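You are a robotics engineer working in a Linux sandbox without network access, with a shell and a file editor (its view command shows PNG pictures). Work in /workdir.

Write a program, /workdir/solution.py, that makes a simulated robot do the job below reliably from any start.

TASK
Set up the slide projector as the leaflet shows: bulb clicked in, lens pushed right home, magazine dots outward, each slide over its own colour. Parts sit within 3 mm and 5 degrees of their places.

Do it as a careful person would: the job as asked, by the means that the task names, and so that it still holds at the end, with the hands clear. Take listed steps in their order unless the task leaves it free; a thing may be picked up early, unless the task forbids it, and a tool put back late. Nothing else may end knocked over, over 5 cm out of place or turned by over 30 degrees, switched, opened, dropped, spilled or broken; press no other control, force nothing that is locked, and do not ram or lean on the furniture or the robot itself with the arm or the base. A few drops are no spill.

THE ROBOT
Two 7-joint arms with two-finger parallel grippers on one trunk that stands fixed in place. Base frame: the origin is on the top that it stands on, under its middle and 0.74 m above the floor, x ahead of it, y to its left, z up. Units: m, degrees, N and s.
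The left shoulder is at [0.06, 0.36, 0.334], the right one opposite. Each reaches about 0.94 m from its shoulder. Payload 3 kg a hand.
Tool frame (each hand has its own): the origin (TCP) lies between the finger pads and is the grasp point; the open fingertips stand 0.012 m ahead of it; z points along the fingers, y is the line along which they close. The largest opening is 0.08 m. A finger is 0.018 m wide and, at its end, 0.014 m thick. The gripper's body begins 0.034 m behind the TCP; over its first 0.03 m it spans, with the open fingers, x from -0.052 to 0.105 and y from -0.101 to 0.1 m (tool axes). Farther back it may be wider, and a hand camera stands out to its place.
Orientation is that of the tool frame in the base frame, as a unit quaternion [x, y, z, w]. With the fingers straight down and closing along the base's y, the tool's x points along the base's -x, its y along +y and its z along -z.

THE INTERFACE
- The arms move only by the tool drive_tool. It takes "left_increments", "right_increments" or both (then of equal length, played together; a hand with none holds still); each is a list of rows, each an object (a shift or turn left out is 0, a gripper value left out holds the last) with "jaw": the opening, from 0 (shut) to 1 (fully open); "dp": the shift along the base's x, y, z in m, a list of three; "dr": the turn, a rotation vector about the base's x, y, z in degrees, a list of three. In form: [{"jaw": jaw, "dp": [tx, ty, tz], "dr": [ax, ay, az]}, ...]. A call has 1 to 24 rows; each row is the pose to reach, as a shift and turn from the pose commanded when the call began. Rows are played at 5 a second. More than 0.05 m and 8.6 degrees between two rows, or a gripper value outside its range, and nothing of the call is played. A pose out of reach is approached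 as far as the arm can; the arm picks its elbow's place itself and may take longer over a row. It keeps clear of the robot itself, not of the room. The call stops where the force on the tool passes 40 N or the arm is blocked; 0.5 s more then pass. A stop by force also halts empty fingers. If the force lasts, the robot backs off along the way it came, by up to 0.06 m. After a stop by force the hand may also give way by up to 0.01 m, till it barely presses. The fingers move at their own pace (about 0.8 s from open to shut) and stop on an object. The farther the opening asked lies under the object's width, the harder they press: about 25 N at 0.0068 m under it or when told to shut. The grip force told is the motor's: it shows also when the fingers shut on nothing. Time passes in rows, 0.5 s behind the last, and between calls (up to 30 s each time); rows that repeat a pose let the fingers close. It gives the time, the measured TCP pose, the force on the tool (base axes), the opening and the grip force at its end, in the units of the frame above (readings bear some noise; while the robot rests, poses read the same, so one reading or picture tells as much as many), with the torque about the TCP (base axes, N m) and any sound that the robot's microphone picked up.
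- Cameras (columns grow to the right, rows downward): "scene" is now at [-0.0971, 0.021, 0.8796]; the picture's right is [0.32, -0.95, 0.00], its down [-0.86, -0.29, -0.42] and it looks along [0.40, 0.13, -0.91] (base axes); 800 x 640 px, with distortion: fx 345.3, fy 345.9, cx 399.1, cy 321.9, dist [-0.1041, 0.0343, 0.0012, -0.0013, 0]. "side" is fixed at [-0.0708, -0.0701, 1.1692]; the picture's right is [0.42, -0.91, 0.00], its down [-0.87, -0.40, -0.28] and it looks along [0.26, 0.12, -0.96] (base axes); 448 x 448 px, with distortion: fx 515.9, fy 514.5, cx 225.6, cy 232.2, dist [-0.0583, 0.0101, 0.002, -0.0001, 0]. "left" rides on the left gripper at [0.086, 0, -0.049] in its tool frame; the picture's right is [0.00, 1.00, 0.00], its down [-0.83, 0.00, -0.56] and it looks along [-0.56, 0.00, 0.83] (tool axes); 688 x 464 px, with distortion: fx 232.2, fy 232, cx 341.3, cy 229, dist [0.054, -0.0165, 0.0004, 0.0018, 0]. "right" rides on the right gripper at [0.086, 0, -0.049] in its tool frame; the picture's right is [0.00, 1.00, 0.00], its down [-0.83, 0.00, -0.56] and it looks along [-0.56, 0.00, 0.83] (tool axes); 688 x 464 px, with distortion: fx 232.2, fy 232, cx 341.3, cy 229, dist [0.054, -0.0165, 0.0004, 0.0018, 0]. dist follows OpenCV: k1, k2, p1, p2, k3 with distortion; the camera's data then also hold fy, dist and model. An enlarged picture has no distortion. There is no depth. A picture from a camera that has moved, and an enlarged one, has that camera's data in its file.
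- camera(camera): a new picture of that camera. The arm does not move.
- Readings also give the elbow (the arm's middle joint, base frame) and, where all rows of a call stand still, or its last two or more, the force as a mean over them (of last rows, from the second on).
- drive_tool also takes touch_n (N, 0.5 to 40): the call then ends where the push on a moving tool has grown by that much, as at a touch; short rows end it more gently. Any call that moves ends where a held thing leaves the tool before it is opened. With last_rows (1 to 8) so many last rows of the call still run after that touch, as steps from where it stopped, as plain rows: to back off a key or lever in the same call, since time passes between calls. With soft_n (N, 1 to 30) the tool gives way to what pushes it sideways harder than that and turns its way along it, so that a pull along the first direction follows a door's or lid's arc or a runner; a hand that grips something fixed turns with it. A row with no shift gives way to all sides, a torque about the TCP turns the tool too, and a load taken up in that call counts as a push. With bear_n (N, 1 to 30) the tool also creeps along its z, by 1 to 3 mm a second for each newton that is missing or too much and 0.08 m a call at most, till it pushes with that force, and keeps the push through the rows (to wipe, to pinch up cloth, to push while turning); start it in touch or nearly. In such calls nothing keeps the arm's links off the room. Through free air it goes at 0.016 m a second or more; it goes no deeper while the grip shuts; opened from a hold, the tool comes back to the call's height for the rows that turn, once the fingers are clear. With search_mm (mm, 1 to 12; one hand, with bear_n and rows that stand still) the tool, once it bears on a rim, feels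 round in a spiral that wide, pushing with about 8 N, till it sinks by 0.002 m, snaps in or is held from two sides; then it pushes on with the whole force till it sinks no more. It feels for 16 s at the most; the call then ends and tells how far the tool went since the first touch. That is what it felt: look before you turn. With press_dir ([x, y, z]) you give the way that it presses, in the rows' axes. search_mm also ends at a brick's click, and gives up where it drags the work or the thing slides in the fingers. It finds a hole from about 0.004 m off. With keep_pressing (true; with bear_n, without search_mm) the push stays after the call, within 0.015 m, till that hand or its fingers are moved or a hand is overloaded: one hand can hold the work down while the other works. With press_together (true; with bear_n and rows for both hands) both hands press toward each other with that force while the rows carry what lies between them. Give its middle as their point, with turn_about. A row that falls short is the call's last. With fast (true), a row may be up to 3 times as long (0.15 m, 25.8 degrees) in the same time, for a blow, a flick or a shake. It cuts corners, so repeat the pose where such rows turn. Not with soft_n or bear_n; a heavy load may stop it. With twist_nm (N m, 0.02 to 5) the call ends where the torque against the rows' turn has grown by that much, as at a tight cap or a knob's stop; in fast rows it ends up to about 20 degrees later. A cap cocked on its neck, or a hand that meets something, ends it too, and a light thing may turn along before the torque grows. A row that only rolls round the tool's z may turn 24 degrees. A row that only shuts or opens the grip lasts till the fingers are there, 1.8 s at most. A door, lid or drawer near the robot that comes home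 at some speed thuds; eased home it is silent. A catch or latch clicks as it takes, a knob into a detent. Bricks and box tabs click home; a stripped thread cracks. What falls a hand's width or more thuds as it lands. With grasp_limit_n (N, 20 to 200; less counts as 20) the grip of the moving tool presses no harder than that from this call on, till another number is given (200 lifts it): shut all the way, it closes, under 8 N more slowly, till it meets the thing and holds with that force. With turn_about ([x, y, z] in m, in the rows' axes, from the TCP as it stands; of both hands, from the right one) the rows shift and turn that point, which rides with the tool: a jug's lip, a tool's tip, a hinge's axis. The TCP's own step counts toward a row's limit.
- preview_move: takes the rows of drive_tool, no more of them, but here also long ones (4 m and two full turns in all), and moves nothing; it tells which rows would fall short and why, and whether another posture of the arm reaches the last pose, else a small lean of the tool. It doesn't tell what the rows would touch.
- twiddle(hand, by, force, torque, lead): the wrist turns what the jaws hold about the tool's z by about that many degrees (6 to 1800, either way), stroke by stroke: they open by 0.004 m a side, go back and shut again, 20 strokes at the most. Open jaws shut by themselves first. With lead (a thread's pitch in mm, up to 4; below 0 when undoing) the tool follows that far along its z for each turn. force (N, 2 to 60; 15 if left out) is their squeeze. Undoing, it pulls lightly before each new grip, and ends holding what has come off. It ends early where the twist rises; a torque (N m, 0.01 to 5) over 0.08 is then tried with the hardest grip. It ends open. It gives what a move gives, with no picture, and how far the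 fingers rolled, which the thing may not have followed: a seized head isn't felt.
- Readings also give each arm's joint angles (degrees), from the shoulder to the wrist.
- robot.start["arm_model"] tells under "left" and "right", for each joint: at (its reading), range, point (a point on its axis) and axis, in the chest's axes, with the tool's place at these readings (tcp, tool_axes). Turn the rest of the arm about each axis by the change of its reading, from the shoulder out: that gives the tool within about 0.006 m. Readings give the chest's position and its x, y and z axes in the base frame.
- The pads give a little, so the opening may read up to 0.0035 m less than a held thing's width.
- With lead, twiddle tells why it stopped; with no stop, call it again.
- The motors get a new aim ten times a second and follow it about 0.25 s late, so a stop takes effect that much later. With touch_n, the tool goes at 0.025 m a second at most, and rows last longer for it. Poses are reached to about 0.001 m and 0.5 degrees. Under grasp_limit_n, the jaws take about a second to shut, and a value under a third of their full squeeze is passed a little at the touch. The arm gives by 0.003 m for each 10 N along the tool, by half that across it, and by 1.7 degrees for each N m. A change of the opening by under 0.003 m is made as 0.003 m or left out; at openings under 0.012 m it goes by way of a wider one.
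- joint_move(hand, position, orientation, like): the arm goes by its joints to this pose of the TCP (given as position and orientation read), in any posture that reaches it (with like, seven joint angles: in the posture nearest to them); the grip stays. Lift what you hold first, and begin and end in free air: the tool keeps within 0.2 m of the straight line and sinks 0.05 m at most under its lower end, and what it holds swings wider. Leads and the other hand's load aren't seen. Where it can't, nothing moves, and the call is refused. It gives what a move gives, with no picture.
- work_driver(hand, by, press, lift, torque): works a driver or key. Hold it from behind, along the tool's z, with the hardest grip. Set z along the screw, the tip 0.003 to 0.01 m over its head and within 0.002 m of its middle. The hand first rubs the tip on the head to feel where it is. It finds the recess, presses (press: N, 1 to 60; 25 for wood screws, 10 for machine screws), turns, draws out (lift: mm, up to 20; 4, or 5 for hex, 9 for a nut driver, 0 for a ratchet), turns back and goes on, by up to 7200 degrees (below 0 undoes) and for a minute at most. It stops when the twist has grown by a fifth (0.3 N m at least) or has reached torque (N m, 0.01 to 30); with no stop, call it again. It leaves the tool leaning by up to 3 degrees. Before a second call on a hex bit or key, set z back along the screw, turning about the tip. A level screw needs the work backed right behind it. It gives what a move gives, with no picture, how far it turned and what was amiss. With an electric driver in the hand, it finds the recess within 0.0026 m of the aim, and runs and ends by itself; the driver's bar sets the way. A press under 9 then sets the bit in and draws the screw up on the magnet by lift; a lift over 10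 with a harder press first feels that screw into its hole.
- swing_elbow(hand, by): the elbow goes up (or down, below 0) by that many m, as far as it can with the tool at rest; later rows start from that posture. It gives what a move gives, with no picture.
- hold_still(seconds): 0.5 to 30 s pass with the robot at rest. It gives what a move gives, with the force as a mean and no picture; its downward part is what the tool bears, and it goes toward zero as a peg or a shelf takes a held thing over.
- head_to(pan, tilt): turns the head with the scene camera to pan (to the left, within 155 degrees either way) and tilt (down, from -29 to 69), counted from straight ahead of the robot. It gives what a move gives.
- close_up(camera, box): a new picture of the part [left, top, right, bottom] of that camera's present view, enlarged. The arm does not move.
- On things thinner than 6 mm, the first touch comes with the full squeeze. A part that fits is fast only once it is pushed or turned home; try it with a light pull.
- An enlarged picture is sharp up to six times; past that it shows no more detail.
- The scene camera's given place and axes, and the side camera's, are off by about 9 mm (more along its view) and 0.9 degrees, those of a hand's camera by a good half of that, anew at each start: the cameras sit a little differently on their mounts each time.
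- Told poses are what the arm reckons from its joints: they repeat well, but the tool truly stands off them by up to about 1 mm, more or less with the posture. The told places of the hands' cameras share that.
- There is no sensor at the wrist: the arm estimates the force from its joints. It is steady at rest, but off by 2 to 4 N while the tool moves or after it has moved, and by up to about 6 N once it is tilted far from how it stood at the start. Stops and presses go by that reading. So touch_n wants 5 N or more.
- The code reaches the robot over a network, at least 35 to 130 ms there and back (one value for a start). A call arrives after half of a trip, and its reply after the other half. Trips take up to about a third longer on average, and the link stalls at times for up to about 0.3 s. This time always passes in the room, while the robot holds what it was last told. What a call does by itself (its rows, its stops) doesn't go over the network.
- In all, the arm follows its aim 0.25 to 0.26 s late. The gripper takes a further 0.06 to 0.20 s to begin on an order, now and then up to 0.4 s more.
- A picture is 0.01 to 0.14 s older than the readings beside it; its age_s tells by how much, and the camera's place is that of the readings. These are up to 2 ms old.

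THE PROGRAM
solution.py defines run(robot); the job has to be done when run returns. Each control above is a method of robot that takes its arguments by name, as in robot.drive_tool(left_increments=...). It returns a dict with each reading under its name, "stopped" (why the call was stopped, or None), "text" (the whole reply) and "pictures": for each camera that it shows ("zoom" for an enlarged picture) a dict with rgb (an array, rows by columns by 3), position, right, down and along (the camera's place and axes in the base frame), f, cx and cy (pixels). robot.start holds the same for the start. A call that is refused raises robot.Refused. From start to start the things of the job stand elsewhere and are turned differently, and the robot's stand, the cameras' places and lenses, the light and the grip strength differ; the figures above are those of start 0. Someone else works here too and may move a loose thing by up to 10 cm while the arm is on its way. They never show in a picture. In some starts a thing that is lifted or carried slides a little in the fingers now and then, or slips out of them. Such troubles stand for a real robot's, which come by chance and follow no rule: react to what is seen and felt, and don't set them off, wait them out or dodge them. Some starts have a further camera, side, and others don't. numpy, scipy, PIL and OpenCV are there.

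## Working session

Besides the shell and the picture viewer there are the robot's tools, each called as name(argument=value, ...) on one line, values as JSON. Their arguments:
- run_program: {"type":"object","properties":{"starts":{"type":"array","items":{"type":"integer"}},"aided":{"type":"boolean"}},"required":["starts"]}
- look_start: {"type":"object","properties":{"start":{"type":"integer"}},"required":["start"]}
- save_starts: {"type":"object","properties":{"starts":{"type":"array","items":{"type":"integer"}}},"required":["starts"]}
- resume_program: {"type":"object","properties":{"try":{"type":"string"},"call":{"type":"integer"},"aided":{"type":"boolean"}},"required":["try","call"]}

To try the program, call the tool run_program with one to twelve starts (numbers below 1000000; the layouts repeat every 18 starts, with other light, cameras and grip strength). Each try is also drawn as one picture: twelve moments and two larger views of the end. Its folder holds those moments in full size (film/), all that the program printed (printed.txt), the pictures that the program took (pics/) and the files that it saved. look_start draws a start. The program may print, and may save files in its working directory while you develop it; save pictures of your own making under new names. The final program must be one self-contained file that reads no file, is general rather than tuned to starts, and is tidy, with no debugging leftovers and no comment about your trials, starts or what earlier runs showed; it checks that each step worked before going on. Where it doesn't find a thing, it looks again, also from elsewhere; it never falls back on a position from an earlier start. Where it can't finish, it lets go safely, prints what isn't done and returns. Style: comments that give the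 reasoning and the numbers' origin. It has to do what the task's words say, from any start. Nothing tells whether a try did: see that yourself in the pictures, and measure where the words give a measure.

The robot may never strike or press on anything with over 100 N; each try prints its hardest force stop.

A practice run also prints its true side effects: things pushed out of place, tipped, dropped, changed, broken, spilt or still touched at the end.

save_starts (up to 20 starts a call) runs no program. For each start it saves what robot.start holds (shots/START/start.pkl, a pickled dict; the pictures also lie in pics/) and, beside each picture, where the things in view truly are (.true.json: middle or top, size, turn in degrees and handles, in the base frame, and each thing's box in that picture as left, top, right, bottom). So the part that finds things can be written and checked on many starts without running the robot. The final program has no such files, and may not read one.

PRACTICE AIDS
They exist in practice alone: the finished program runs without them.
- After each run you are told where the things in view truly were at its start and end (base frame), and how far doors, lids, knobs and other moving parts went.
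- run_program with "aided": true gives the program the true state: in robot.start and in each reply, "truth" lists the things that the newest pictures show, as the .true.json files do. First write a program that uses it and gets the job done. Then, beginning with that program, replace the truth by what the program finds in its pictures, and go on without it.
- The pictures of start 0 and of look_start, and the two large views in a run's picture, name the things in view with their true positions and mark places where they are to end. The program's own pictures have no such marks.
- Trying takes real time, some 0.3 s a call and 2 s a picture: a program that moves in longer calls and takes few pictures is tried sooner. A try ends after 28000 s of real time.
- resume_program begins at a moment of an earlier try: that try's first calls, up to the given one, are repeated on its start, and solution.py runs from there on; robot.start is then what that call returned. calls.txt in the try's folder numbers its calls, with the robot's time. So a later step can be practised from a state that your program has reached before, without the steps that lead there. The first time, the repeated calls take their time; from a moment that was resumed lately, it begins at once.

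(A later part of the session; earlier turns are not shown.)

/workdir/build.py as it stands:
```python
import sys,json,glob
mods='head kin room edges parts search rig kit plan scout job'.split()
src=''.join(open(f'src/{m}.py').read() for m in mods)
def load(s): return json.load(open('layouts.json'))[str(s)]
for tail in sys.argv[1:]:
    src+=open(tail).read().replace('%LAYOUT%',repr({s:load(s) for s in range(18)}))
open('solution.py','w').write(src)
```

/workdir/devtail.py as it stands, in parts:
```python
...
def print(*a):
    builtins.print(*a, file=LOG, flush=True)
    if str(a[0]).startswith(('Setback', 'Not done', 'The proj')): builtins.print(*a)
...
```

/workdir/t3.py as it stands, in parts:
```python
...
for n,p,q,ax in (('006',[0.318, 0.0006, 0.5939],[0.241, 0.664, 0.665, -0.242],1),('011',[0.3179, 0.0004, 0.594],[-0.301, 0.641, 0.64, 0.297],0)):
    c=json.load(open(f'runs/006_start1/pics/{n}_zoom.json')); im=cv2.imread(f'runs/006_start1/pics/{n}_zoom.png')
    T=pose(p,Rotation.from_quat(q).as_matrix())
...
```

run_program(starts=[621,622,623,624,625,626,627,628,629], aided=false)

```text
start 621: the program ran to its end; ended at 787 s after 527 calls; force stops 0; side effects: none; picture: runs/073_start621/film.png
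truly, at the start (base frame, m): slide projector middle [0.354, 0.034, 0.059], turned -167.0 degrees; condenser lens middle [0.222, 0.239, 0.03], turned -92.0 degrees; heat filter middle [0.221, 0.195, 0.03], turned -92.0 degrees; lamp house cover middle [0.38, 0.278, 0.048], turned 59.0 degrees; projection lens middle [0.447, -0.154, 0.03], turned -93.0 degrees; slide magazine middle [0.476, -0.282, 0.014], turned 84.0 degrees; red slide middle [0.218, -0.3, 0.029], turned -54.0 degrees; white slide middle [0.154, -0.213, 0.029], turned -54.0 degrees; blue slide middle [0.24, -0.329, 0.029], turned -54.0 degrees; yellow slide middle [0.176, -0.242, 0.029], turned -54.0 degrees; green slide middle [0.197, -0.271, 0.029], turned -54.0 degrees; projector bulb middle [0.139, 0.213, 0.014], turned -74.0 degrees; leaflet middle [0.632, 0.007, 0.133], turned -91.0 degrees; lens cradle middle [0.446, -0.158, 0.008], turned -93.0 degrees
truly, at the end (base frame, m): slide projector middle [0.354, 0.034, 0.059], turned -167.0 degrees; condenser lens middle [0.416, 0.005, 0.084], turned -167.0 degrees; heat filter middle [0.382, -0.003, 0.084], turned -167.0 degrees; lamp house cover middle [0.417, 0.005, 0.098], turned 13.0 degrees; projection lens middle [0.291, -0.024, 0.083], turned -166.0 degrees; slide magazine middle [0.343, 0.085, 0.064], turned -167.0 degrees; red slide middle [0.386, 0.096, 0.079], turned 13.0 degrees; white slide middle [0.364, 0.091, 0.079], turned 13.0 degrees; blue slide middle [0.343, 0.086, 0.079], turned -167.0 degrees; yellow slide middle [0.322, 0.079, 0.079], turned -167.0 degrees; green slide middle [0.3, 0.076, 0.079], turned 13.0 degrees; projector bulb middle [0.454, 0.014, 0.088], turned 46.0 degrees
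Setback: the right arm would come too near the robot.
Setback: the left arm would come too near the robot.
Setback: the left arm would come too near the robot.
Setback: the left arm would come too near the robot.
Setback: the green slide seems to have slipped.
Setback: the left arm would come too near the robot.
The projector is set up.

start 622: the program ran to its end; ended at 646 s after 436 calls; force stops 0; side effects: none; picture: runs/073_start622/film.png
truly, at the start (base frame, m): slide projector middle [0.293, 0.167, 0.059], turned -100.0 degrees; condenser lens middle [0.197, 0.397, 0.03], turned -98.0 degrees; heat filter middle [0.191, 0.353, 0.03], turned -98.0 degrees; lamp house cover middle [0.388, 0.451, 0.048], turned -168.0 degrees; projection lens middle [0.472, 0.02, 0.023], turned -10.0 degrees; slide magazine middle [0.546, -0.215, 0.014], turned 114.0 degrees; red slide middle [0.28, -0.171, 0.029], turned -104.0 degrees; white slide middle [0.307, -0.066, 0.029], turned -104.0 degrees; blue slide middle [0.272, -0.206, 0.029], turned -104.0 degrees; yellow slide middle [0.298, -0.101, 0.029], turned -104.0 degrees; green slide middle [0.289, -0.136, 0.029], turned -104.0 degrees; projector bulb middle [0.325, 0.581, 0.014], turned -95.0 degrees; leaflet middle [0.628, 0.206, 0.133], turned -90.0 degrees; lamp block middle [0.26, 0.495, 0.01], turned -90.0 degrees; glass rack middle [0.194, 0.375, 0.01], turned -98.0 degrees
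truly, at the end (base frame, m): slide projector middle [0.293, 0.167, 0.059], turned -100.0 degrees; condenser lens middle [0.343, 0.213, 0.084], turned 81.0 degrees; heat filter middle [0.337, 0.177, 0.084], turned -99.0 degrees; lamp house cover middle [0.343, 0.214, 0.098], turned 80.0 degrees; projection lens middle [0.322, 0.086, 0.083], turned -99.0 degrees; slide magazine middle [0.239, 0.176, 0.064], turned -99.0 degrees; red slide middle [0.246, 0.219, 0.079], turned -99.0 degrees; white slide middle [0.242, 0.197, 0.079], turned -99.0 degrees; blue slide middle [0.24, 0.176, 0.079], turned -99.0 degrees; yellow slide middle [0.236, 0.154, 0.079], turned -99.0 degrees; green slide middle [0.233, 0.133, 0.079], turned -99.0 degrees; projector bulb middle [0.349, 0.251, 0.088], turned 56.0 degrees; lamp block middle [0.26, 0.495, 0.01], turned -90.0 degrees
Setback: the right arm finds no way.
The projector is set up.

start 623: the program ran to its end; ended at 864 s after 589 calls; force stops 0; side effects: none; picture: runs/073_start623/film.png
truly, at the start (base frame, m): slide projector middle [0.317, 0.22, 0.059], turned -101.0 degrees; condenser lens middle [0.226, 0.459, 0.03], turned -74.0 degrees; heat filter middle [0.238, 0.416, 0.03], turned -74.0 degrees; lamp house cover middle [0.395, 0.544, 0.048], turned 174.0 degrees; projection lens middle [0.426, 0.017, 0.03], turned -84.0 degrees; slide magazine middle [0.585, -0.105, 0.014], turned 45.0 degrees; red slide middle [0.309, -0.129, 0.029], turned -78.0 degrees; white slide middle [0.287, -0.024, 0.029], turned -78.0 degrees; blue slide middle [0.317, -0.165, 0.029], turned -78.0 degrees; yellow slide middle [0.295, -0.059, 0.029], turned -78.0 degrees; green slide middle [0.302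, -0.094, 0.029], turned -78.0 degrees; projector bulb middle [0.143, 0.566, 0.014], turned 111.0 degrees; leaflet middle [0.576, 0.247, 0.133], turned -89.0 degrees; lens cradle middle [0.426, 0.013, 0.008], turned -84.0 degrees; slide rack middle [0.302, -0.094, 0.009], turned -78.0 degrees; glass rack middle [0.232, 0.438, 0.01], turned -74.0 degrees
truly, at the end (base frame, m): slide projector middle [0.317, 0.22, 0.059], turned -101.0 degrees; condenser lens middle [0.369, 0.265, 0.084], turned -101.0 degrees; heat filter middle [0.362, 0.229, 0.084], turned -101.0 degrees; lamp house cover middle [0.37, 0.266, 0.098], turned 79.0 degrees; projection lens middle [0.344, 0.139, 0.083], turned -101.0 degrees; slide magazine middle [0.264, 0.232, 0.064], turned -101.0 degrees; red slide middle [0.273, 0.275, 0.079], turned -101.0 degrees; white slide middle [0.268, 0.253, 0.079], turned -101.0 degrees; blue slide middle [0.264, 0.231, 0.079], turned -101.0 degrees; yellow slide middle [0.26, 0.21, 0.079], turned -101.0 degrees; green slide middle [0.256, 0.189, 0.079], turned -101.0 degrees; projector bulb middle [0.376, 0.303, 0.088], turned 94.0 degrees; lamp block middle [0.209, 0.559, 0.01], turned -104.0 degrees; glass rack middle [0.232, 0.438, 0.01], turned -74.0 degrees
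Setback: the blue slide seems to have slipped.
Setback: the blue slide seems to have slipped.
The projector is set up.

start 624: the program ran to its end; ended at 753 s after 502 calls; force stops 0; side effects: none; picture: runs/073_start624/film.png
truly, at the start (base frame, m): slide projector middle [0.265, 0.019, 0.059], turned -179.0 degrees; condenser lens middle [0.274, 0.215, 0.03], turned -92.0 degrees; heat filter middle [0.273, 0.171, 0.03], turned -92.0 degrees; lamp house cover middle [0.372, 0.291, 0.048], turned 87.0 degrees; projection lens middle [0.439, -0.03, 0.023], turned 105.0 degrees; slide magazine middle [0.49, -0.379, 0.014], turned 20.0 degrees; red slide middle [0.226, -0.292, 0.029], turned -108.0 degrees; white slide middle [0.259, -0.189, 0.029], turned -108.0 degrees; blue slide middle [0.215, -0.327, 0.029], turned -108.0 degrees; yellow slide middle [0.248, -0.224, 0.029], turned -108.0 degrees; green slide middle [0.237, -0.258, 0.029], turned -108.0 degrees; projector bulb middle [0.167, 0.221, 0.014], turned 112.0 degrees; leaflet middle [0.645, -0.028, 0.133], turned -93.0 degrees; lens cradle middle [0.425, -0.225, 0.008], turned -90.0 degrees; glass rack middle [0.274, 0.193, 0.01], turned -92.0 degrees; slide rack middle [0.237, -0.258, 0.009], turned -108.0 degrees
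truly, at the end (base frame, m): slide projector middle [0.265, 0.019, 0.059], turned -179.0 degrees; condenser lens middle [0.32, -0.022, 0.084], turned -179.0 degrees; heat filter middle [0.284, -0.022, 0.084], turned -178.0 degrees; lamp house cover middle [0.32, -0.021, 0.098], turned 2.0 degrees; projection lens middle [0.19, -0.025, 0.083], turned -179.0 degrees; slide magazine middle [0.264, 0.073, 0.064], turned -179.0 degrees; red slide middle [0.308, 0.074, 0.079], turned -179.0 degrees; white slide middle [0.286, 0.074, 0.079], turned -179.0 degrees; blue slide middle [0.264, 0.073, 0.079], turned -179.0 degrees; yellow slide middle [0.242, 0.072, 0.079], turned -179.0 degrees; green slide middle [0.22, 0.073, 0.079], turned -179.0 degrees; projector bulb middle [0.359, -0.021, 0.088], turned 115.0 degrees
Setback: the bulb seems to have slipped.
The projector is set up.

start 625: the program ran to its end; ended at 685 s after 468 calls; force stops 0; side effects: none; picture: runs/073_start625/film.png
truly, at the start (base frame, m): slide projector middle [0.258, -0.123, 0.059], turned 89.0 degrees; condenser lens middle [0.246, 0.115, 0.03], turned -109.0 degrees; heat filter middle [0.232, 0.074, 0.03], turned -109.0 degrees; lamp house cover middle [0.4, 0.178, 0.048], turned -105.0 degrees; projection lens middle [0.424, -0.145, 0.023], turned -112.0 degrees; slide magazine middle [0.487, -0.519, 0.014], turned -129.0 degrees; red slide middle [0.338, -0.412, 0.029], turned -67.0 degrees; white slide middle [0.296, -0.312, 0.029], turned -67.0 degrees; blue slide middle [0.352, -0.445, 0.029], turned -67.0 degrees; yellow slide middle [0.31, -0.346, 0.029], turned -67.0 degrees; green slide middle [0.324, -0.379, 0.029], turned -67.0 degrees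; projector bulb middle [0.062, 0.238, 0.014], turned 115.0 degrees; leaflet middle [0.638, -0.074, 0.133], turned -85.0 degrees; slide rack middle [0.324, -0.379, 0.009], turned -67.0 degrees; lens cradle middle [0.425, -0.325, 0.008], turned -90.0 degrees
truly, at the end (base frame, m): slide projector middle [0.258, -0.123, 0.059], turned 89.0 degrees; condenser lens middle [0.215, -0.176, 0.084], turned 89.0 degrees; heat filter middle [0.216, -0.14, 0.084], turned 89.0 degrees; lamp house cover middle [0.214, -0.177, 0.098], turned -91.0 degrees; projection lens middle [0.217, -0.047, 0.083], turned 89.0 degrees; slide magazine middle [0.313, -0.125, 0.064], turned 89.0 degrees; red slide middle [0.311, -0.169, 0.079], turned -91.0 degrees; white slide middle [0.312, -0.147, 0.079], turned -91.0 degrees; blue slide middle [0.313, -0.125, 0.079], turned -91.0 degrees; yellow slide middle [0.313, -0.104, 0.079], turned 89.0 degrees; green slide middle [0.314, -0.082, 0.079], turned 88.0 degrees; projector bulb middle [0.214, -0.215, 0.088], turned -35.0 degrees; slide rack middle [0.324, -0.379, 0.009], turned -67.0 degrees
The projector is set up.

start 626: the program ran to its end; ended at 984 s after 647 calls; force stops 0; side effects: none; picture: runs/073_start626/film.png
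truly, at the start (base frame, m): slide projector middle [0.287, 0.065, 0.059], turned 178.0 degrees; condenser lens middle [0.228, 0.265, 0.03], turned -81.0 degrees; heat filter middle [0.235, 0.221, 0.03], turned -81.0 degrees; lamp house cover middle [0.401, 0.257, 0.048], turned 100.0 degrees; projection lens middle [0.415, -0.106, 0.023], turned 92.0 degrees; slide magazine middle [0.448, -0.285, 0.014], turned 93.0 degrees; red slide middle [0.168, -0.253, 0.029], turned -112.0 degrees; white slide middle [0.208, -0.152, 0.029], turned -112.0 degrees; blue slide middle [0.154, -0.286, 0.029], turned -112.0 degrees; yellow slide middle [0.194, -0.186, 0.029], turned -112.0 degrees; green slide middle [0.181, -0.219, 0.029], turned -112.0 degrees; projector bulb middle [0.079, 0.241, 0.014], turned 179.0 degrees; leaflet middle [0.582, 0.014, 0.133], turned -93.0 degrees
truly, at the end (base frame, m): slide projector middle [0.288, 0.065, 0.059], turned 178.0 degrees; condenser lens middle [0.34, 0.021, 0.084], turned 178.0 degrees; heat filter middle [0.304, 0.022, 0.084], turned 178.0 degrees; lamp house cover middle [0.341, 0.02, 0.098], turned 178.0 degrees; projection lens middle [0.211, 0.026, 0.083], turned 178.0 degrees; slide magazine middle [0.29, 0.118, 0.064], turned 178.0 degrees; red slide middle [0.334, 0.115, 0.079], turned 178.0 degrees; white slide middle [0.312, 0.117, 0.079], turned 178.0 degrees; blue slide middle [0.29, 0.119, 0.079], turned 177.0 degrees; yellow slide middle [0.268, 0.118, 0.079], turned 177.0 degrees; green slide middle [0.247, 0.12, 0.079], turned 178.0 degrees; projector bulb middle [0.379, 0.019, 0.088], turned 34.0 degrees
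Setback: the magazine doesn't go in.
Setback: the magazine doesn't go in.
Setback: the right hand didn't get there: stopped in row 5 (right hand): the held thing left the tool; the commanded pose is now the measured one.
Setback: the red slide seems to have slipped.
The projector is set up.

start 627: the program ran to its end; ended at 697 s after 476 calls; force stops 0; side effects: none; picture: runs/073_start627/film.png
truly, at the start (base frame, m): slide projector middle [0.304, 0.12, 0.059], turned 100.0 degrees; condenser lens middle [0.333, 0.358, 0.03], turned -101.0 degrees; heat filter middle [0.325, 0.315, 0.03], turned -101.0 degrees; lamp house cover middle [0.425, 0.495, 0.048], turned -123.0 degrees; projection lens middle [0.392, -0.072, 0.023], turned 179.0 degrees; slide magazine middle [0.536, -0.259, 0.014], turned 98.0 degrees; red slide middle [0.236, -0.162, 0.029], turned -125.0 degrees; white slide middle [0.298, -0.074, 0.029], turned -125.0 degrees; blue slide middle [0.215, -0.192, 0.029], turned -125.0 degrees; yellow slide middle [0.277, -0.103, 0.029], turned -125.0 degrees; green slide middle [0.256, -0.133, 0.029], turned -125.0 degrees; projector bulb middle [0.144, 0.446, 0.014], turned -72.0 degrees; leaflet middle [0.615, 0.089, 0.133], turned -96.0 degrees; lens cradle middle [0.425, -0.125, 0.008], turned -90.0 degrees; glass rack middle [0.329, 0.337, 0.01], turned -101.0 degrees; lamp block middle [0.26, 0.445, 0.01], turned -90.0 degrees
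truly, at the end (base frame, m): slide projector middle [0.304, 0.12, 0.059], turned 100.0 degrees; condenser lens middle [0.272, 0.059, 0.084], turned 100.0 degrees; heat filter middle [0.266, 0.095, 0.084], turned 100.0 degrees; lamp house cover middle [0.272, 0.059, 0.098], turned 100.0 degrees; projection lens middle [0.249, 0.187, 0.083], turned 100.0 degrees; slide magazine middle [0.358, 0.13, 0.064], turned 100.0 degrees; red slide middle [0.365, 0.087, 0.079], turned 100.0 degrees; white slide middle [0.362, 0.108, 0.079], turned 99.0 degrees; blue slide middle [0.357, 0.13, 0.079], turned 100.0 degrees; yellow slide middle [0.354, 0.151, 0.079], turned 99.0 degrees; green slide middle [0.35, 0.173, 0.079], turned 100.0 degrees; projector bulb middle [0.279, 0.021, 0.088], turned -112.0 degrees; lamp block middle [0.26, 0.445, 0.01], turned -90.0 degrees
The projector is set up.

start 628: the program ran to its end; ended at 753 s after 500 calls; force stops 0; side effects: none; picture: runs/073_start628/film.png
truly, at the start (base frame, m): slide projector middle [0.301, 0.176, 0.059], turned -88.0 degrees; condenser lens middle [0.232, 0.393, 0.03], turned -106.0 degrees; heat filter middle [0.22, 0.351, 0.03], turned -106.0 degrees; lamp house cover middle [0.36, 0.434, 0.048], turned 100.0 degrees; projection lens middle [0.403, -0.007, 0.022], turned 100.0 degrees; slide magazine middle [0.302, -0.242, 0.014], turned 69.0 degrees; red slide middle [0.255, -0.097, 0.029], turned -114.0 degrees; white slide middle [0.3, 0.001, 0.029], turned -114.0 degrees; blue slide middle [0.241, -0.13, 0.029], turned -114.0 degrees; yellow slide middle [0.285, -0.032, 0.029], turned -114.0 degrees; green slide middle [0.27, -0.064, 0.029], turned -114.0 degrees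; leaflet middle [0.565, 0.152, 0.133], turned -87.0 degrees; lens cradle middle [0.374, -0.077, 0.008], turned -90.0 degrees; lamp block middle [0.21, 0.495, 0.01], turned -90.0 degrees; glass rack middle [0.226, 0.372, 0.01], turned -106.0 degrees; slide rack middle [0.27, -0.064, 0.009], turned -114.0 degrees
truly, at the end (base frame, m): slide projector middle [0.301, 0.176, 0.059], turned -88.0 degrees; condenser lens middle [0.341, 0.232, 0.084], turned -89.0 degrees; heat filter middle [0.343, 0.195, 0.084], turned -89.0 degrees; lamp house cover middle [0.342, 0.232, 0.098], turned 91.0 degrees; projection lens middle [0.345, 0.103, 0.083], turned -88.0 degrees; slide magazine middle [0.246, 0.175, 0.064], turned -88.0 degrees; red slide middle [0.246, 0.219, 0.079], turned -88.0 degrees; white slide middle [0.246, 0.197, 0.079], turned -88.0 degrees; blue slide middle [0.246, 0.175, 0.079], turned -88.0 degrees; yellow slide middle [0.247, 0.153, 0.079], turned -88.0 degrees; green slide middle [0.248, 0.132, 0.079], turned -88.0 degrees; lamp block middle [0.21, 0.495, 0.01], turned -90.0 degrees
The projector is set up.

start 629: the program ran to its end; ended at 780 s after 520 calls; force stops 0; side effects: none; picture: runs/073_start629/film.png
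truly, at the start (base frame, m): slide projector middle [0.3, 0.009, 0.059], turned 175.0 degrees; condenser lens middle [0.322, 0.255, 0.03], turned -107.0 degrees; heat filter middle [0.309, 0.213, 0.03], turned -107.0 degrees; lamp house cover middle [0.502, 0.288, 0.048], turned -150.0 degrees; projection lens middle [0.369, -0.177, 0.023], turned -94.0 degrees; slide magazine middle [0.462, -0.397, 0.014], turned 171.0 degrees; red slide middle [0.224, -0.318, 0.029], turned -124.0 degrees; white slide middle [0.285, -0.229, 0.029], turned -124.0 degrees; blue slide middle [0.204, -0.348, 0.029], turned -124.0 degrees; yellow slide middle [0.265, -0.259, 0.029], turned -124.0 degrees; green slide middle [0.244, -0.289, 0.029], turned -124.0 degrees; projector bulb middle [0.079, 0.202, 0.014], turned 110.0 degrees; leaflet middle [0.598, -0.052, 0.133], turned -83.0 degrees; lens cradle middle [0.425, -0.225, 0.008], turned -90.0 degrees; glass rack middle [0.315, 0.234, 0.01], turned -107.0 degrees; slide rack middle [0.244, -0.289, 0.009], turned -124.0 degrees
truly, at the end (base frame, m): slide projector middle [0.3, 0.009, 0.059], turned 175.0 degrees; condenser lens middle [0.351, -0.037, 0.084], turned 175.0 degrees; heat filter middle [0.314, -0.034, 0.084], turned 175.0 degrees; lamp house cover middle [0.351, -0.037, 0.098], turned 176.0 degrees; projection lens middle [0.222, -0.027, 0.083], turned 175.0 degrees; slide magazine middle [0.304, 0.064, 0.064], turned 175.0 degrees; red slide middle [0.348, 0.061, 0.079], turned 175.0 degrees; white slide middle [0.326, 0.062, 0.079], turned 175.0 degrees; blue slide middle [0.304, 0.064, 0.079], turned -5.0 degrees; yellow slide middle [0.282, 0.065, 0.079], turned 175.0 degrees; green slide middle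 [0.26, 0.068, 0.079], turned 175.0 degrees; projector bulb middle [0.389, -0.041, 0.088], turned -55.0 degrees
Setback: something is in the way of the fingers at the lens.
Setback: something is in the way of the fingers at the lens.
The projector is set up.
```

```bash
cd /workdir; cat > ends2.txt <<'EOF'
612: 215 152 59 -6; 166 199 84 173; 202 197 84 -6; 165 200 98 174; 294 186 83 -6; 209 98 64 -6; 166 103 79 -6; 187 101 79 -6; 209 97 79 -6; 231 95 79 -6; 252 93 79 -6; 127 204 88 -56
613: 288 7 59 -74; 314 70 84 -74; 324 36 84 -74; 313 72 98 -75; 349 -54 83 -75; 236 -8 64 -75; 225 34 79 -75; 229 13 79 -75; 236 -9 79 -75; 242 -29 79 -75; 248 -50 79 -75; 303 108 88 48
614: 271 219 59 -100; 322 265 84 -100; 316 229 84 -101; 321 266 98 -100; 299 138 83 -100; 217 229 64 -100; 224 273 79 -100; 221 252 79 -100; 219 230 79 -100; 213 208 79 -100; 209 187 79 -100
615: 331 110 59 -107; 387 150 84 -107; 377 114 84 -107; 387 151 98 73; 349 25 83 -107; 280 126 64 -108; 293 168 79 -107; 286 148 79 -108; 280 126 79 -108; 273 105 79 -108; 267 84 79 -108; 399 187 88 -27
616: 200 19 59 10; 140 51 84 10; 175 58 84 10; 139 51 98 -170; 267 73 83 10; 210 -34 64 10; 167 -42 79 10; 189 -38 79 10; 210 -35 79 10; 232 -31 79 10; 254 -26 79 10; 101 44 88 18
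617: 253 -30 59 4; 196 8 84 4; 232 10 84 4; 196 9 98 4; 325 18 83 4; 257 -83 64 4; 213 -87 79 3; 235 -85 79 4; 257 -83 79 4; 279 -81 79 3; 301 -79 79 3; 157 6 88 -28
618: 309 -217 59 -93; 353 -165 84 -93; 352 -201 84 -93; 353 -163 98 88; 347 -293 83 -92; 255 -215 64 -92; 257 -171 79 -92; 256 -193 79 -92; 254 -214 79 -92; 254 -237 79 -92; 254 -259 79 -92; 355 -126 88 50
619: 233 94 59 -25; 202 155 84 -25; 235 139 84 -25; 200 155 98 -25; 319 101 83 -25; 211 44 64 -25; 171 62 79 155; 192 54 79 -25; 211 44 79 -25; 232 36 79 -24; 252 25 79 -24
620: 287 183 59 -8; 240 233 84 -8; 275 228 84 -8; 238 232 98 -8; 367 215 83 -8; 279 129 64 -8; 236 135 79 -8; 257 131 79 -7; 279 128 79 -8; 301 126 79 -8; 322 124 79 -8; 201 237 88 -76
621: 354 34 59 -167; 416 5 84 -167; 382 -3 84 -167; 417 5 98 13; 291 -24 83 -166; 343 85 64 -167; 386 96 79 13; 364 91 79 13; 343 86 79 -167; 322 79 79 -167; 300 76 79 13; 454 14 88 46
622: 293 167 59 -100; 343 213 84 81; 337 177 84 -99; 343 214 98 80; 322 86 83 -99; 239 176 64 -99; 246 219 79 -99; 242 197 79 -99; 240 176 79 -99; 236 154 79 -99; 233 133 79 -99; 349 251 88 56
623: 317 220 59 -101; 369 265 84 -101; 362 229 84 -101; 370 266 98 79; 344 139 83 -101; 264 232 64 -101; 273 275 79 -101; 268 253 79 -101; 264 231 79 -101; 260 210 79 -101; 256 189 79 -101; 376 303 88 94
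624: 265 19 59 -179; 320 -22 84 -179; 284 -22 84 -178; 320 -21 98 2; 190 -25 83 -179; 264 73 64 -179; 308 74 79 -179; 286 74 79 -179; 264 73 79 -179; 242 72 79 -179; 220 73 79 -179; 359 -21 88 115
625: 258 -123 59 89; 215 -176 84 89; 216 -140 84 89; 214 -177 98 -91; 217 -47 83 89; 313 -125 64 89; 311 -169 79 -91; 312 -147 79 -91; 313 -125 79 -91; 313 -104 79 89; 314 -82 79 88; 214 -215 88 -35
626: 288 65 59 178; 340 21 84 178; 304 22 84 178; 341 20 98 178; 211 26 83 178; 290 118 64 178; 334 115 79 178; 312 117 79 178; 290 119 79 177; 268 118 79 177; 247 120 79 178; 379 19 88 34
627: 304 120 59 100; 272 59 84 100; 266 95 84 100; 272 59 98 100; 249 187 83 100; 358 130 64 100; 365 87 79 100; 362 108 79 99; 357 130 79 100; 354 151 79 99; 350 173 79 100; 279 21 88 -112
628: 301 176 59 -88; 341 232 84 -89; 343 195 84 -89; 342 232 98 91; 345 103 83 -88; 246 175 64 -88; 246 219 79 -88; 246 197 79 -88; 246 175 79 -88; 247 153 79 -88; 248 132 79 -88
629: 300 9 59 175; 351 -37 84 175; 314 -34 84 175; 351 -37 98 176; 222 -27 83 175; 304 64 64 175; 348 61 79 175; 326 62 79 175; 304 64 79 -5; 282 65 79 175; 260 68 79 175; 389 -41 88 -55
EOF
python3 chk.py ends2.txt; cp solution.py good_v7.py; cat chk.py; grep -c "too near" runs/059*/printed.txt runs/060*/printed.txt runs/070*/printed.txt | grep -v ":0"; grep -l "too near" runs/05[4-9]*/log.txt; for s in 614 619 628; do grep -n -i "snap\|click" runs/07[13]_start$s/calls.txt | head -3; done; sed -n 1,3p runs/073_start628/calls.txt
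```

```text
612 worst 1.3 mm (blue), 1 deg bulb
613 worst 1.4 mm (lens), 1 deg bulb
614 worst 2.1 mm (red), 1 deg bulb not listed
615 worst 1.9 mm (lens), 1 deg bulb
616 worst 1.7 mm (lens), 0 deg bulb
617 worst 1.7 mm (green), 1 deg bulb
618 worst 1.2 mm (blue), 1 deg bulb
619 worst 2.1 mm (green), 1 deg bulb not listed
620 worst 1.7 mm (white), 1 deg bulb
621 worst 3.1 mm (yellow), 1 deg bulb
622 worst 1.5 mm (white), 1 deg bulb
623 worst 1.5 mm (green), 0 deg bulb
624 worst 1.9 mm (lens), 1 deg bulb
625 worst 1.8 mm (green), 1 deg bulb
626 worst 2.1 mm (red), 1 deg bulb
627 worst 1.7 mm (lens), 1 deg bulb
628 worst 1.4 mm (green), 1 deg bulb not listed
629 worst 1.8 mm (green), 1 deg bulb
"""Compares true end places (pasted from run_program) with the seats in the projector's frame."""
import sys, numpy as np
NOM = dict(con=(-54,42,84), fil=(-18,42,84), cov=(-55,42,98), lens=(74,42,83), mag=(0,-54,64),
           red=(-44,-54,79), white=(-22,-54,79), blue=(0,-54,79), yellow=(22,-54,79), green=(44,-54,79), bulb=(-93,42,88))
for line in open(sys.argv[1]):
    s, rest = line.split(':')
    v = [list(map(float, p.split())) for p in rest.split(';')]
    P = v[0]
    pts = np.array([p[:2] for p in v[1:]]) - P[:2]
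    nom = np.array(list(NOM.values()))[:len(pts)]
    # the told angle is rounded to a degree: take the best one within half a degree
    best = None
    for a in np.radians(P[3] + np.linspace(-.5, .5, 11)):
        R = np.array([[np.cos(a), -np.sin(a)], [np.sin(a), np.cos(a)]])
        e = np.linalg.norm(np.c_[pts @ R - nom[:, :2], np.array([p[2] for p in v[1:]]) - nom[:, 2]], axis=1)
        if best is None or (e**2).sum() < (best**2).sum(): best = e
    ang = [abs((p[3] - P[3] + (180 if n in ('mag','lens') else 90)) % (360 if n in ('mag','lens') else 180) - (180 if n in ('mag','lens') else 90)) for n, p in zip(NOM, v[1:]) if n != 'bulb']
    print(s, 'worst %.1f mm (%s), %d deg' % (best.max(), list(NOM)[best.argmax()], max(ang)), 'bulb' if len(pts) == 11 else 'bulb not listed')
runs/059_start505/printed.txt:1
runs/059_start508/printed.txt:1
runs/060_start511/printed.txt:2
runs/060_start513/printed.txt:3
runs/057_start436/log.txt
1 2.2 s joint_move
2 3.9 s joint_move
3 6.3 s joint_move
```

```bash
cd /workdir; cat > chk2.py <<'EOF'
import sys, numpy as np
np.set_printoptions(precision=1,suppress=True,linewidth=200)
NOM = dict(con=(-54,42,84), fil=(-18,42,84), cov=(-55,42,98), lens=(74,42,83), mag=(0,-54,64),
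           red=(-44,-54,79), white=(-22,-54,79), blue=(0,-54,79), yellow=(22,-54,79), green=(44,-54,79), bulb=(-93,42,88))
E=[]
for f in sys.argv[1:]:
  for line in open(f):
    s, rest = line.split(':')
    v = [list(map(float, p.split())) for p in rest.split(';')][:11]
    P = v[0]; pts = np.array([p[:2] for p in v[1:]]) - P[:2]; nom = np.array(list(NOM.values()))[:len(pts)]
    best=None
    for a in np.radians(P[3] + np.linspace(-.5, .5, 11)):
        R = np.array([[np.cos(a), -np.sin(a)], [np.sin(a), np.cos(a)]]); e=pts @ R - nom[:, :2]
        if best is None or (e**2).sum() < (best**2).sum(): best = e
    E.append(best); print(s,'mag',best[4],'slides y',best[5:,1],'x',best[5:,0])
E=np.array(E)
for i,n in enumerate(list(NOM)[:10]): print(n,E[:,i].mean(0),E[:,i].std(0))
d=E[:,5:]-E[:,4:5]; print('rel',d.mean((0,1)),d.std((0,1)))
EOF
python3 chk2.py ends1.txt ends2.txt; sed -n 1,137p src/parts.py | grep -n -i "tray\|PITCH\|magazine" ; grep -n -A22 "^def magazine_shape" src/parts.py; sed -n 1,94p src/kit.py
```

```text
504 mag [0.3 0.8] slides y [ 0.5  1.7 -0.1  2.   1.2] x [1.1 1.1 1.4 0.3 0.5]
505 mag [ 0.4 -0.1] slides y [-0.3 -0.2 -1.1 -0.  -1.2] x [0.7 0.5 0.1 0.2 0.7]
506 mag [1.  0.4] slides y [ 1.1 -0.3 -0.6 -0.   0.7] x [1.2 0.8 1.1 0.3 0.5]
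507 mag [-0.1  0.5] slides y [0.5 1.  1.8 1.1 0.6] x [-0.1 -0.2  0.5 -0.3 -0.1]
508 mag [-0.  -0.7] slides y [-0.6 -0.1  0.1  0.6 -1.1] x [ 0.4 -0.2  1.1  0.5  0.5]
509 mag [ 0.1 -0.1] slides y [ 1.  -0.6  0.8 -0.8 -1.3] x [0.1 1.  1.2 1.1 0.2]
510 mag [-0.6 -0.1] slides y [2.  1.  1.  0.9 0.9] x [0.2 0.3 0.3 0.3 0.4]
511 mag [-0. -1.] slides y [-1.4  0.1  0.3 -0.9  0.7] x [ 0.1  0.6  0.5 -0.1  0.4]
512 mag [-0.4 -0.6] slides y [-0.6 -0.5 -0.4 -0.5 -1.4] x [ 0.2  0.4  0.6 -0.2  0.1]
513 mag [-0.1 -0.3] slides y [-0.5 -0.3  0.6  0.8  0. ] x [-0.3 -0.7  0.1 -0.3 -1. ]
514 mag [ 0.1 -0.7] slides y [-0.2 -0.5  0.2 -0.  -0.3] x [-0.6 -0.2 -0.   0.3  0.7]
515 mag [-0.2 -0.1] slides y [ 0.1  0.6 -0.3  1.1  0.6] x [-0.1  0.2 -1.2 -1.  -0.5]
516 mag [ 0.6 -0. ] slides y [ 0.1 -0.5 -1.  -0.6  0.8] x [0.6 0.6 0.6 1.6 0.6]
517 mag [-0.2  1. ] slides y [ 0.3 -0.3 -0.   0.4 -0.3] x [ 0.8  0.9 -0.2  0.8  0.9]
518 mag [-0.2  1. ] slides y [-0.5  0.2  1.   1.7  1.4] x [-0.2 -0.2 -0.2 -0.3 -0.2]
519 mag [ 0.5 -0.9] slides y [-0.2 -1.   0.2 -0.8 -0.5] x [-0.1  0.1 -0.3  0.8  0.2]
520 mag [-0.3 -1. ] slides y [ 0.1 -1.5 -0.  -0.5 -1.1] x [-0.3  0.6  0.7 -0.3  0.7]
521 mag [ 0.  -0.2] slides y [-0.3  0.7 -0.2 -0.2 -1.2] x [-0.2 -0.2  0.   0.1 -0.7]
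612 mag [ 0.1 -0.3] slides y [-0.2  0.2 -1.3 -0.9 -0.5] x [ 0.8 -0.1  0.2  0.3 -0.7]
613 mag [ 0.2 -0.1] slides y [ 0.8 -1.1 -0.4 -0.1 -0.1] x [ 0.8  0.1  1.1  0.  -0.1]
614 mag [ 0.  -0.9] slides y [-2.1 -1.2  0.9 -1.  -1.1] x [-0.5 -1.3 -1.3 -0.6 -1.2]
615 mag [-0.1  0.5] slides y [ 0.5 -0.3  0.5  0.1  0.6] x [-0.1 -0.9 -0.1  0.  -0.1]
616 mag [0.5 0.1] slides y [-0.2 -0.2 -0.9 -0.9  0.1] x [0.7 1.1 0.3 0.6 1.2]
617 mag [0.1 0.8] slides y [0.1 0.5 0.8 1.2 1.6] x [-0.1  0.   0.1  0.2  0.3]
618 mag [ 0.4 -0. ] slides y [ 0.   0.  -1.1 -0.1  0.9] x [ 0.3  0.3 -0.6  0.4  0.4]
619 mag [ 0.7 -0.6] slides y [-0.8  0.6 -0.6  0.8 -0.9] x [0.9 1.3 0.7 1.1 1.9]
620 mag [-0.3 -0.6] slides y [-0.7 -1.7 -1.6 -0.5  0.5] x [ 0.3 -0.4 -0.2 -0.1 -1. ]
621 mag [-0.5  1.8] slides y [0.6 0.6 0.9 3.1 1.2] x [-0.8 -0.3 -0.7 -0.7 -0.6]
622 mag [ 0.  -0.7] slides y [-0.9 -1.3  0.2 -0.1  0.4] x [ 0.5  0.8 -0.1  0.2 -0.6]
623 mag [-1.2 -0.3] slides y [-0.1 -0.6 -0.1  0.1  0.4] x [-1.1 -0.6 -0.2 -0.8 -1.5]
624 mag [-0. -0.] slides y [-0.2 -0.6 -0.   0.6 -0.9] x [-0.  -0.1 -0.  -0.  -0. ]
625 mag [-0.6 -1. ] slides y [-0.2 -0.6 -1.  -0.5 -0.9] x [-0.6 -0.6 -0.6 -1.6 -1.5]
626 mag [0.3 1. ] slides y [ 2.   1.  -0.   1.9  0.8] x [ 0.2  0.3  0.4  0.3 -0.6]
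627 mag [ 0.4 -0.9] slides y [-0.3 -1.   0.1 -0.7 -0.6] x [ 0.8  0.   0.6 -0.2  0.1]
628 mag [-0.4 -1. ] slides y [ 0.1 -0.4 -1.  -0.6 -0.1] x [-0.4 -0.4 -0.4 -0.4 -1.4]
629 mag [ 0.3 -1.1] slides y [-1.6 -0.9 -1.1 -0.4 -1.7] x [0.2 0.2 0.3 0.3 0.5]
con [-0.1  0.1] [0.5 0.5]
fil [0.  0.2] [0.5 0.6]
cov [ 0.2 -0. ] [0.7 0.6]
lens [1.  0.2] [0.5 0.5]
mag [ 0.  -0.2] [0.4 0.7]
red [ 0.1 -0.1] [0.5 0.8]
white [ 0.1 -0.2] [0.6 0.8]
blue [ 0.2 -0.1] [0.6 0.8]
yellow [0.1 0.2] [0.6 1. ]
green [-0. -0.] [0.8 0.9]
rel [0.1 0.1] [0.5 0.7]
35:SOCKET_X, CONDENSER_X, FILTER_X, TRAY_Y = -93, -54, -18, -54
36:PITCH = 22  # of the magazine's slots and dots
57:        s.bar([(side * (64 - d), z) for d, z in wall], TRAY_Y - 34.2, TRAY_Y + 34.2, "xzy")
58:        s.bar([(TRAY_Y + side * (34.2 - d), z) for d, z in wall], -60, 60, "yzx", ends=False)
163:def magazine_shape():
164-    """The dots are on its -y side."""
165-    s = Shape()
166-    for k in range(-2, 4):
167-        back, front = max((k - 1) * PITCH + 2, -59), min(k * PITCH - 2, 59)
168-        top = ([(back, 26), (back + 2, 28)] if k > -2 else [(back, 28)]) + (
169-            [(front - 2, 28), (front, 26)] if k < 3 else [(front, 28)])
170-        s.bar([(back, 2 * (k > -2))] + top + [(front, 2 * (k < 3))], -26.2, 26.2, "xzy", ends=False)
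171-    s.block(-59, 59, -29, 29, 0, 4, edges=False)
172-    for side in (1, -1):
173-        s.bar([(side * y, z) for y, z in ((29, 0), (29, 28), (27.6, 28), (26.2, 26.2), (26.2, 2))], -59, 59, "yzx")
174-    s.paint("black", -54, 54, -24, 24, 26, 26)
175-    for way in (1, -1):
176-        s.paint("not black", -54, 54, way * 45, way * 45, 14, 14)
177-        s.paint("not black", way * 75, way * 75, -24, 24, 14, 14)
178-    return s
179-
180-
181-def block_shape():
182-    """The wooden block with a hole for the bulb."""
183-    s = Shape(2.0)
184-    s.block(-30, 30, -30, 30, 0, 19)
185-    s.ring(O, "z", 8.5, 19, (0, 1), (0, 1))


# ---------------------------------------------------------------- how each part is held and where it goes
Grip = namedtuple("Grip", "T width cost")  # the tool in the part's frame, and the part's width there
PAD = 0.003  # the pads' middle lies this far ahead of the TCP, and 9 mm behind the fingertips
HAND_EYE = np.array([0.086, 0, -0.049])  # where a hand's camera rides
HALF_TURN = turn("z", 180)
ROUND_ABOUT = [turn("z", angle) for angle in range(0, 360, 12)]
COLOURS = ("red", "white", "blue", "yellow", "green")  # as the leaflet has them, from the projector's back
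STEEP = (0, 10, -10, 20, -20, 29, -29, 40, -40, 52, -52)  # the camera meets the table at 30, the rear block at 53


def mm(x=0.0, y=0.0, z=0.0):
    return shift(x / 1000, y / 1000, z / 1000)


def grips(at, closing, approach, width, leans=(0,), cost=0.0, pad=(0, 0)):
    """Grips on this point of a part, either way round, leaning about the closing line.

    The point lies in the pads' middle, or else so many mm off it along the tool's x and z.
    """
    return [Grip(pose(np.array(at) / 1000, np.column_stack([np.cross(y, approach), y, approach]))
                 @ turn("y", lean) @ mm(-pad[0], 0, -pad[1]) @ shift(z=-PAD), width / 1000, cost + (lean / 40) ** 2)
            for y in (closing, -closing) for lean in leans]


class Part:
    """A thing on the table, with the stances in which it may rest there, the usual one first.

    `least` is the share of its edges that a picture must show: true fits find more, and false ones less.
    `rolls` lists the turns that leave a round part as it was, `alike` those that the edges don't tell.
    `grips` serve to put a part in, `spare` ones only to get it out of a tight place.
    `seat` is its place in the frame of its `home`, and `entry` gives the offsets (mm) by which it gets there.
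    `landings` are the poses, relative to the seat, in which it may be let go, each with a cost, and `play` is how
    far (m) the fingers open for that. It may be let go if it stops short by no more than `slack` (m).
    """

    def __init__(self, name, shape, boxes, least=0.5, stances=(SAME,), grips=(), spare=(), rolls=(SAME,),
                 alike=(SAME,), home=None, seat=None, entry=(), landings=None, play=0.008, slack=0.003):
        self.name, self.shape, self.boxes, self.least = name, shape, boxes, least
        self.stances, self.rolls, self.alike = list(stances), rolls, alike
        self.leans = []  # further stances, for a fallen part
        self.looks = [shape]  # the colours by which a fallen part is sought
        self.jams = [SAME]  # poses, relative to the seat, in which it may stick
        self.twins = []  # turns that leave its outline nearly as it was
        self.grips, self.spare = self.usable(grips), self.usable(spare)
        self.home, self.seat, self.entry, self.play, self.slack = home, seat, entry, play, slack
        self.landings = landings or [(0.0, roll) for roll in rolls]
        self.holder = None  # the hand that holds it, or its home once it is put in
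        self.T = None  # its pose, relative to the holder if it has one
        self.grip = None  # by which a hand holds it
        self.level = True  # whether it is known to stand in its usual stance
        self.sure = False  # whether a hand's camera has measured it where it stands
        self.fast = False  # whether it was pushed home
        self.alarms = 0  # how often it has seemed to slip in the present grip
        self.last = None  # where it was last known to be
        self.decoys = []  # places where it seemed to be, but wasn't

    def seats_with(self, grip):
        return any(grip is other for other in self.grips)

    def rests_with(self, grip):
        """Whether this grip can leave it on the table in its usual stance. If not, it goes from hand to hand."""
        return len(self.rolls) > 1 or grip.T[2, 2] < -0.5

    def edge_on(self):
        return False

    def likeliest(self, guesses, most):
        """The best poses of these (match, pose), but for those where it has been sought in vain twice."""
        return [T for match, T in sorted(guesses, key=lambda guess: -guess[0])
                if match > 0.2 and sum(np.linalg.norm(T[:3, 3] - place) < 0.015 for place in self.decoys) < 2][:most]

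    def levelled(self, T, index=0):
        """The pose nearest to T in which it rests in one of its stances."""
        stance = max((self.stances[index] @ same for same in (*self.alike, *self.rolls)), key=lambda S: S[2, :3] @ T[2, :3])
        return shift(*T[:2, 3]) @ turn("z", yaw_of(T @ inv(stance))) @ stance

    def blindness(self, hold):
        """From 0 to 1, how nearly the hand's camera sees only a round part's thick end, which doesn't tell how it leans."""
        off_axis = np.degrees(np.arccos(unit(apply(hold, HAND_EYE))[2]))
        return max(1 - off_axis / 22, 0) * (len(self.rolls) > 1)

    def usable(self, grips):
        """Those grips in which the hand's body stays clear of it. They cost more if its camera then sees little."""
        boxes, halves = stacked(HAND_BOXES)
        return [grip._replace(cost=grip.cost + 2.5 * self.blindness(grip.T)) for grip in grips
                if box_gap((grip.T @ boxes)[None], halves, *stacked(self.boxes))[0] > 0.003]

    def seated(self, landing):
        """Its pose in its home after this landing; the seat keeps the way round and takes out the lean."""
        return self.seat @ turn("z", round(yaw_of(landing)))
```

```bash
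cd /workdir; cat > cl.py <<'EOF'
import sys
L=[l.split() for l in open(sys.argv[1]+'/calls.txt')]
a,b=int(sys.argv[2]),int(sys.argv[3])
ab=dict(drive_tool='D',joint_move='J',close_up='z',hold_still='h',preview_move='p',head_to='H')
print(' '.join((f'[{l[0]}:{float(l[1]):.0f}s]' if int(l[0])%10==0 else '')+ab.get(l[3],l[3]) for l in L[a:b]))
EOF
python3 cl.py runs/073_start626 200 480; ls runs/073_start626/pics | grep png | tr '\n' ' ' | sed 's/_zoom.png//g'; python3 build.py devtail.py
```

```text
D h z J J J J p h [210:309s]z z D h z z D D D D [220:325s]h z z J J J J J D h [230:336s]z z J J J J h z z D [240:347s]J J p h z z z J p h [250:360s]z D D D D h z J J J [260:376s]p h z z D h z z D D [270:388s]D h z z D D D D h J [280:417s]J J J h z z z z z J [290:430s]J J p h z z D h z z [300:442s]D D h z z D D D D h [310:469s]J J J J h z z z z z [320:484s]J J J p D D D D h z [330:501s]J J J D p h z D D D [340:515s]D h J J h z z z z J [350:533s]J D h z D J J J h z [360:546s]z D J J p h z D D D [370:561s]D h z J J J J p h z [380:572s]z D h z z D D D D h [390:586s]z z J J D J J h z z [400:604s]D J J J J p h z z D [410:616s]D D D h J J p h z D [420:630s]h z z D D D D h z J [430:644s]D h z D J J J p h z [440:662s]z D D D D h J J J J [450:676s]p h z D h z z D D D [460:689s]D h z J J J D h z J [470:711s]J J J J D p h z D D [480:727s]D
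000_left.png 000_right.png 000_scene.png 000_side.png 009 010 011 012 016 017 018 019 024 034 041 042 059 060 061 071 072 079 089 090 093 094 103 104 110 118 125 126 130 131 138 139 146 153 159 160 163 164 171 172 179 186 192 193 196 197 205 206 215 226 233 240 241 244 245 252 253 262 263 269 270 276 277 278 283 289 296 297 300 301 306 307 319 320 321 322 323 330 331 334 335 339 340 352 353 354 355 356 367 374 384 385 386 387 392 399 400 406 412 419 420 424 425 431 432 439 440 449 450 460 463 464 471 475 482 483 496 499 500 506 512 522 528 534 535 538 539 543 544 552 553 560 561 575 591 594 608 616 619 620 627 634 640 656 673 676 677 683 691 695 696 697 698 
```

run_program(starts=[626,621,622], aided=true)

```text
start 626: the program ran to its end; ended at 891 s after 573 calls; force stops 0; side effects: none; picture: runs/074_start626/film.png
truly, at the start (base frame, m): slide projector middle [0.287, 0.065, 0.059], turned 178.0 degrees; condenser lens middle [0.228, 0.265, 0.03], turned -81.0 degrees; heat filter middle [0.235, 0.221, 0.03], turned -81.0 degrees; lamp house cover middle [0.401, 0.257, 0.048], turned 100.0 degrees; projection lens middle [0.415, -0.106, 0.023], turned 92.0 degrees; slide magazine middle [0.448, -0.285, 0.014], turned 93.0 degrees; red slide middle [0.168, -0.253, 0.029], turned -112.0 degrees; white slide middle [0.208, -0.152, 0.029], turned -112.0 degrees; blue slide middle [0.154, -0.286, 0.029], turned -112.0 degrees; yellow slide middle [0.194, -0.186, 0.029], turned -112.0 degrees; green slide middle [0.181, -0.219, 0.029], turned -112.0 degrees; projector bulb middle [0.079, 0.241, 0.014], turned 179.0 degrees; leaflet middle [0.582, 0.014, 0.133], turned -93.0 degrees
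truly, at the end (base frame, m): slide projector middle [0.287, 0.064, 0.059], turned 178.0 degrees; condenser lens middle [0.34, 0.021, 0.084], turned 177.0 degrees; heat filter middle [0.304, 0.022, 0.084], turned 178.0 degrees; lamp house cover middle [0.34, 0.021, 0.098], turned 178.0 degrees; projection lens middle [0.21, 0.026, 0.083], turned 178.0 degrees; slide magazine middle [0.289, 0.119, 0.064], turned 177.0 degrees; red slide middle [0.333, 0.118, 0.079], turned 177.0 degrees; white slide middle [0.311, 0.118, 0.079], turned 177.0 degrees; blue slide middle [0.289, 0.119, 0.079], turned 177.0 degrees; yellow slide middle [0.267, 0.12, 0.079], turned 177.0 degrees; green slide middle [0.246, 0.121, 0.079], turned 177.0 degrees; projector bulb middle [0.379, 0.019, 0.088], turned 103.0 degrees
Setback: the left arm didn't get there: row 12 (row 12: the arm would meet the robot's body; short by 0.012 m and 0.0 degrees).
Setback: the left hand didn't get there: row 1 (row 1: the arm would meet the robot's body; short by 0.016 m and 1.0 degrees).
The projector is set up.

start 621: the program ran to its end; ended at 816 s after 542 calls; force stops 0; side effects: none; picture: runs/074_start621/film.png
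truly, at the start (base frame, m): slide projector middle [0.354, 0.034, 0.059], turned -167.0 degrees; condenser lens middle [0.222, 0.239, 0.03], turned -92.0 degrees; heat filter middle [0.221, 0.195, 0.03], turned -92.0 degrees; lamp house cover middle [0.38, 0.278, 0.048], turned 59.0 degrees; projection lens middle [0.447, -0.154, 0.03], turned -93.0 degrees; slide magazine middle [0.476, -0.282, 0.014], turned 84.0 degrees; red slide middle [0.218, -0.3, 0.029], turned -54.0 degrees; white slide middle [0.154, -0.213, 0.029], turned -54.0 degrees; blue slide middle [0.24, -0.329, 0.029], turned -54.0 degrees; yellow slide middle [0.176, -0.242, 0.029], turned -54.0 degrees; green slide middle [0.197, -0.271, 0.029], turned -54.0 degrees; projector bulb middle [0.139, 0.213, 0.014], turned -74.0 degrees; leaflet middle [0.632, 0.007, 0.133], turned -91.0 degrees; lens cradle middle [0.446, -0.158, 0.008], turned -93.0 degrees
truly, at the end (base frame, m): slide projector middle [0.354, 0.034, 0.059], turned -167.0 degrees; condenser lens middle [0.417, 0.005, 0.084], turned -167.0 degrees; heat filter middle [0.381, -0.003, 0.084], turned -167.0 degrees; lamp house cover middle [0.417, 0.005, 0.098], turned 14.0 degrees; projection lens middle [0.291, -0.025, 0.083], turned -166.0 degrees; slide magazine middle [0.343, 0.086, 0.064], turned -167.0 degrees; red slide middle [0.386, 0.097, 0.079], turned 13.0 degrees; white slide middle [0.365, 0.09, 0.079], turned 13.0 degrees; blue slide middle [0.342, 0.087, 0.079], turned -167.0 degrees; yellow slide middle [0.322, 0.081, 0.079], turned 13.0 degrees; green slide middle [0.3, 0.077, 0.079], turned -166.0 degrees; projector bulb middle [0.454, 0.014, 0.088], turned 65.0 degrees
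Setback: the right hand didn't get there: stopped in row 6 (right hand): the held thing left the tool; the commanded pose is now the measured one.
Setback: the left arm would come too near the robot.
Setback: the left arm would come too near the robot.
Setback: the yellow slide doesn't go in.
Setback: the left arm would come too near the robot.
The projector is set up.

start 622: the program ran to its end; ended at 676 s after 455 calls; force stops 0; side effects: none; picture: runs/074_start622/film.png
truly, at the start (base frame, m): slide projector middle [0.293, 0.167, 0.059], turned -100.0 degrees; condenser lens middle [0.197, 0.397, 0.03], turned -98.0 degrees; heat filter middle [0.191, 0.353, 0.03], turned -98.0 degrees; lamp house cover middle [0.388, 0.451, 0.048], turned -168.0 degrees; projection lens middle [0.472, 0.02, 0.023], turned -10.0 degrees; slide magazine middle [0.546, -0.215, 0.014], turned 114.0 degrees; red slide middle [0.28, -0.171, 0.029], turned -104.0 degrees; white slide middle [0.307, -0.066, 0.029], turned -104.0 degrees; blue slide middle [0.272, -0.206, 0.029], turned -104.0 degrees; yellow slide middle [0.298, -0.101, 0.029], turned -104.0 degrees; green slide middle [0.289, -0.136, 0.029], turned -104.0 degrees; projector bulb middle [0.325, 0.581, 0.014], turned -95.0 degrees; leaflet middle [0.628, 0.206, 0.133], turned -90.0 degrees; lamp block middle [0.26, 0.495, 0.01], turned -90.0 degrees; glass rack middle [0.194, 0.375, 0.01], turned -98.0 degrees
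truly, at the end (base frame, m): slide projector middle [0.293, 0.167, 0.059], turned -100.0 degrees; condenser lens middle [0.342, 0.213, 0.084], turned 81.0 degrees; heat filter middle [0.337, 0.178, 0.084], turned -100.0 degrees; lamp house cover middle [0.343, 0.215, 0.098], turned 81.0 degrees; projection lens middle [0.321, 0.086, 0.083], turned -99.0 degrees; slide magazine middle [0.24, 0.176, 0.064], turned -99.0 degrees; red slide middle [0.247, 0.22, 0.079], turned -99.0 degrees; white slide middle [0.244, 0.198, 0.079], turned -99.0 degrees; blue slide middle [0.24, 0.177, 0.079], turned -99.0 degrees; yellow slide middle [0.237, 0.154, 0.079], turned -99.0 degrees; green slide middle [0.234, 0.133, 0.079], turned -99.0 degrees; projector bulb middle [0.349, 0.251, 0.088], turned 57.0 degrees; lamp block middle [0.26, 0.495, 0.01], turned -90.0 degrees
Setback: the right arm finds no way.
Setback: the yellow slide seems to have slipped.
The projector is set up.
```

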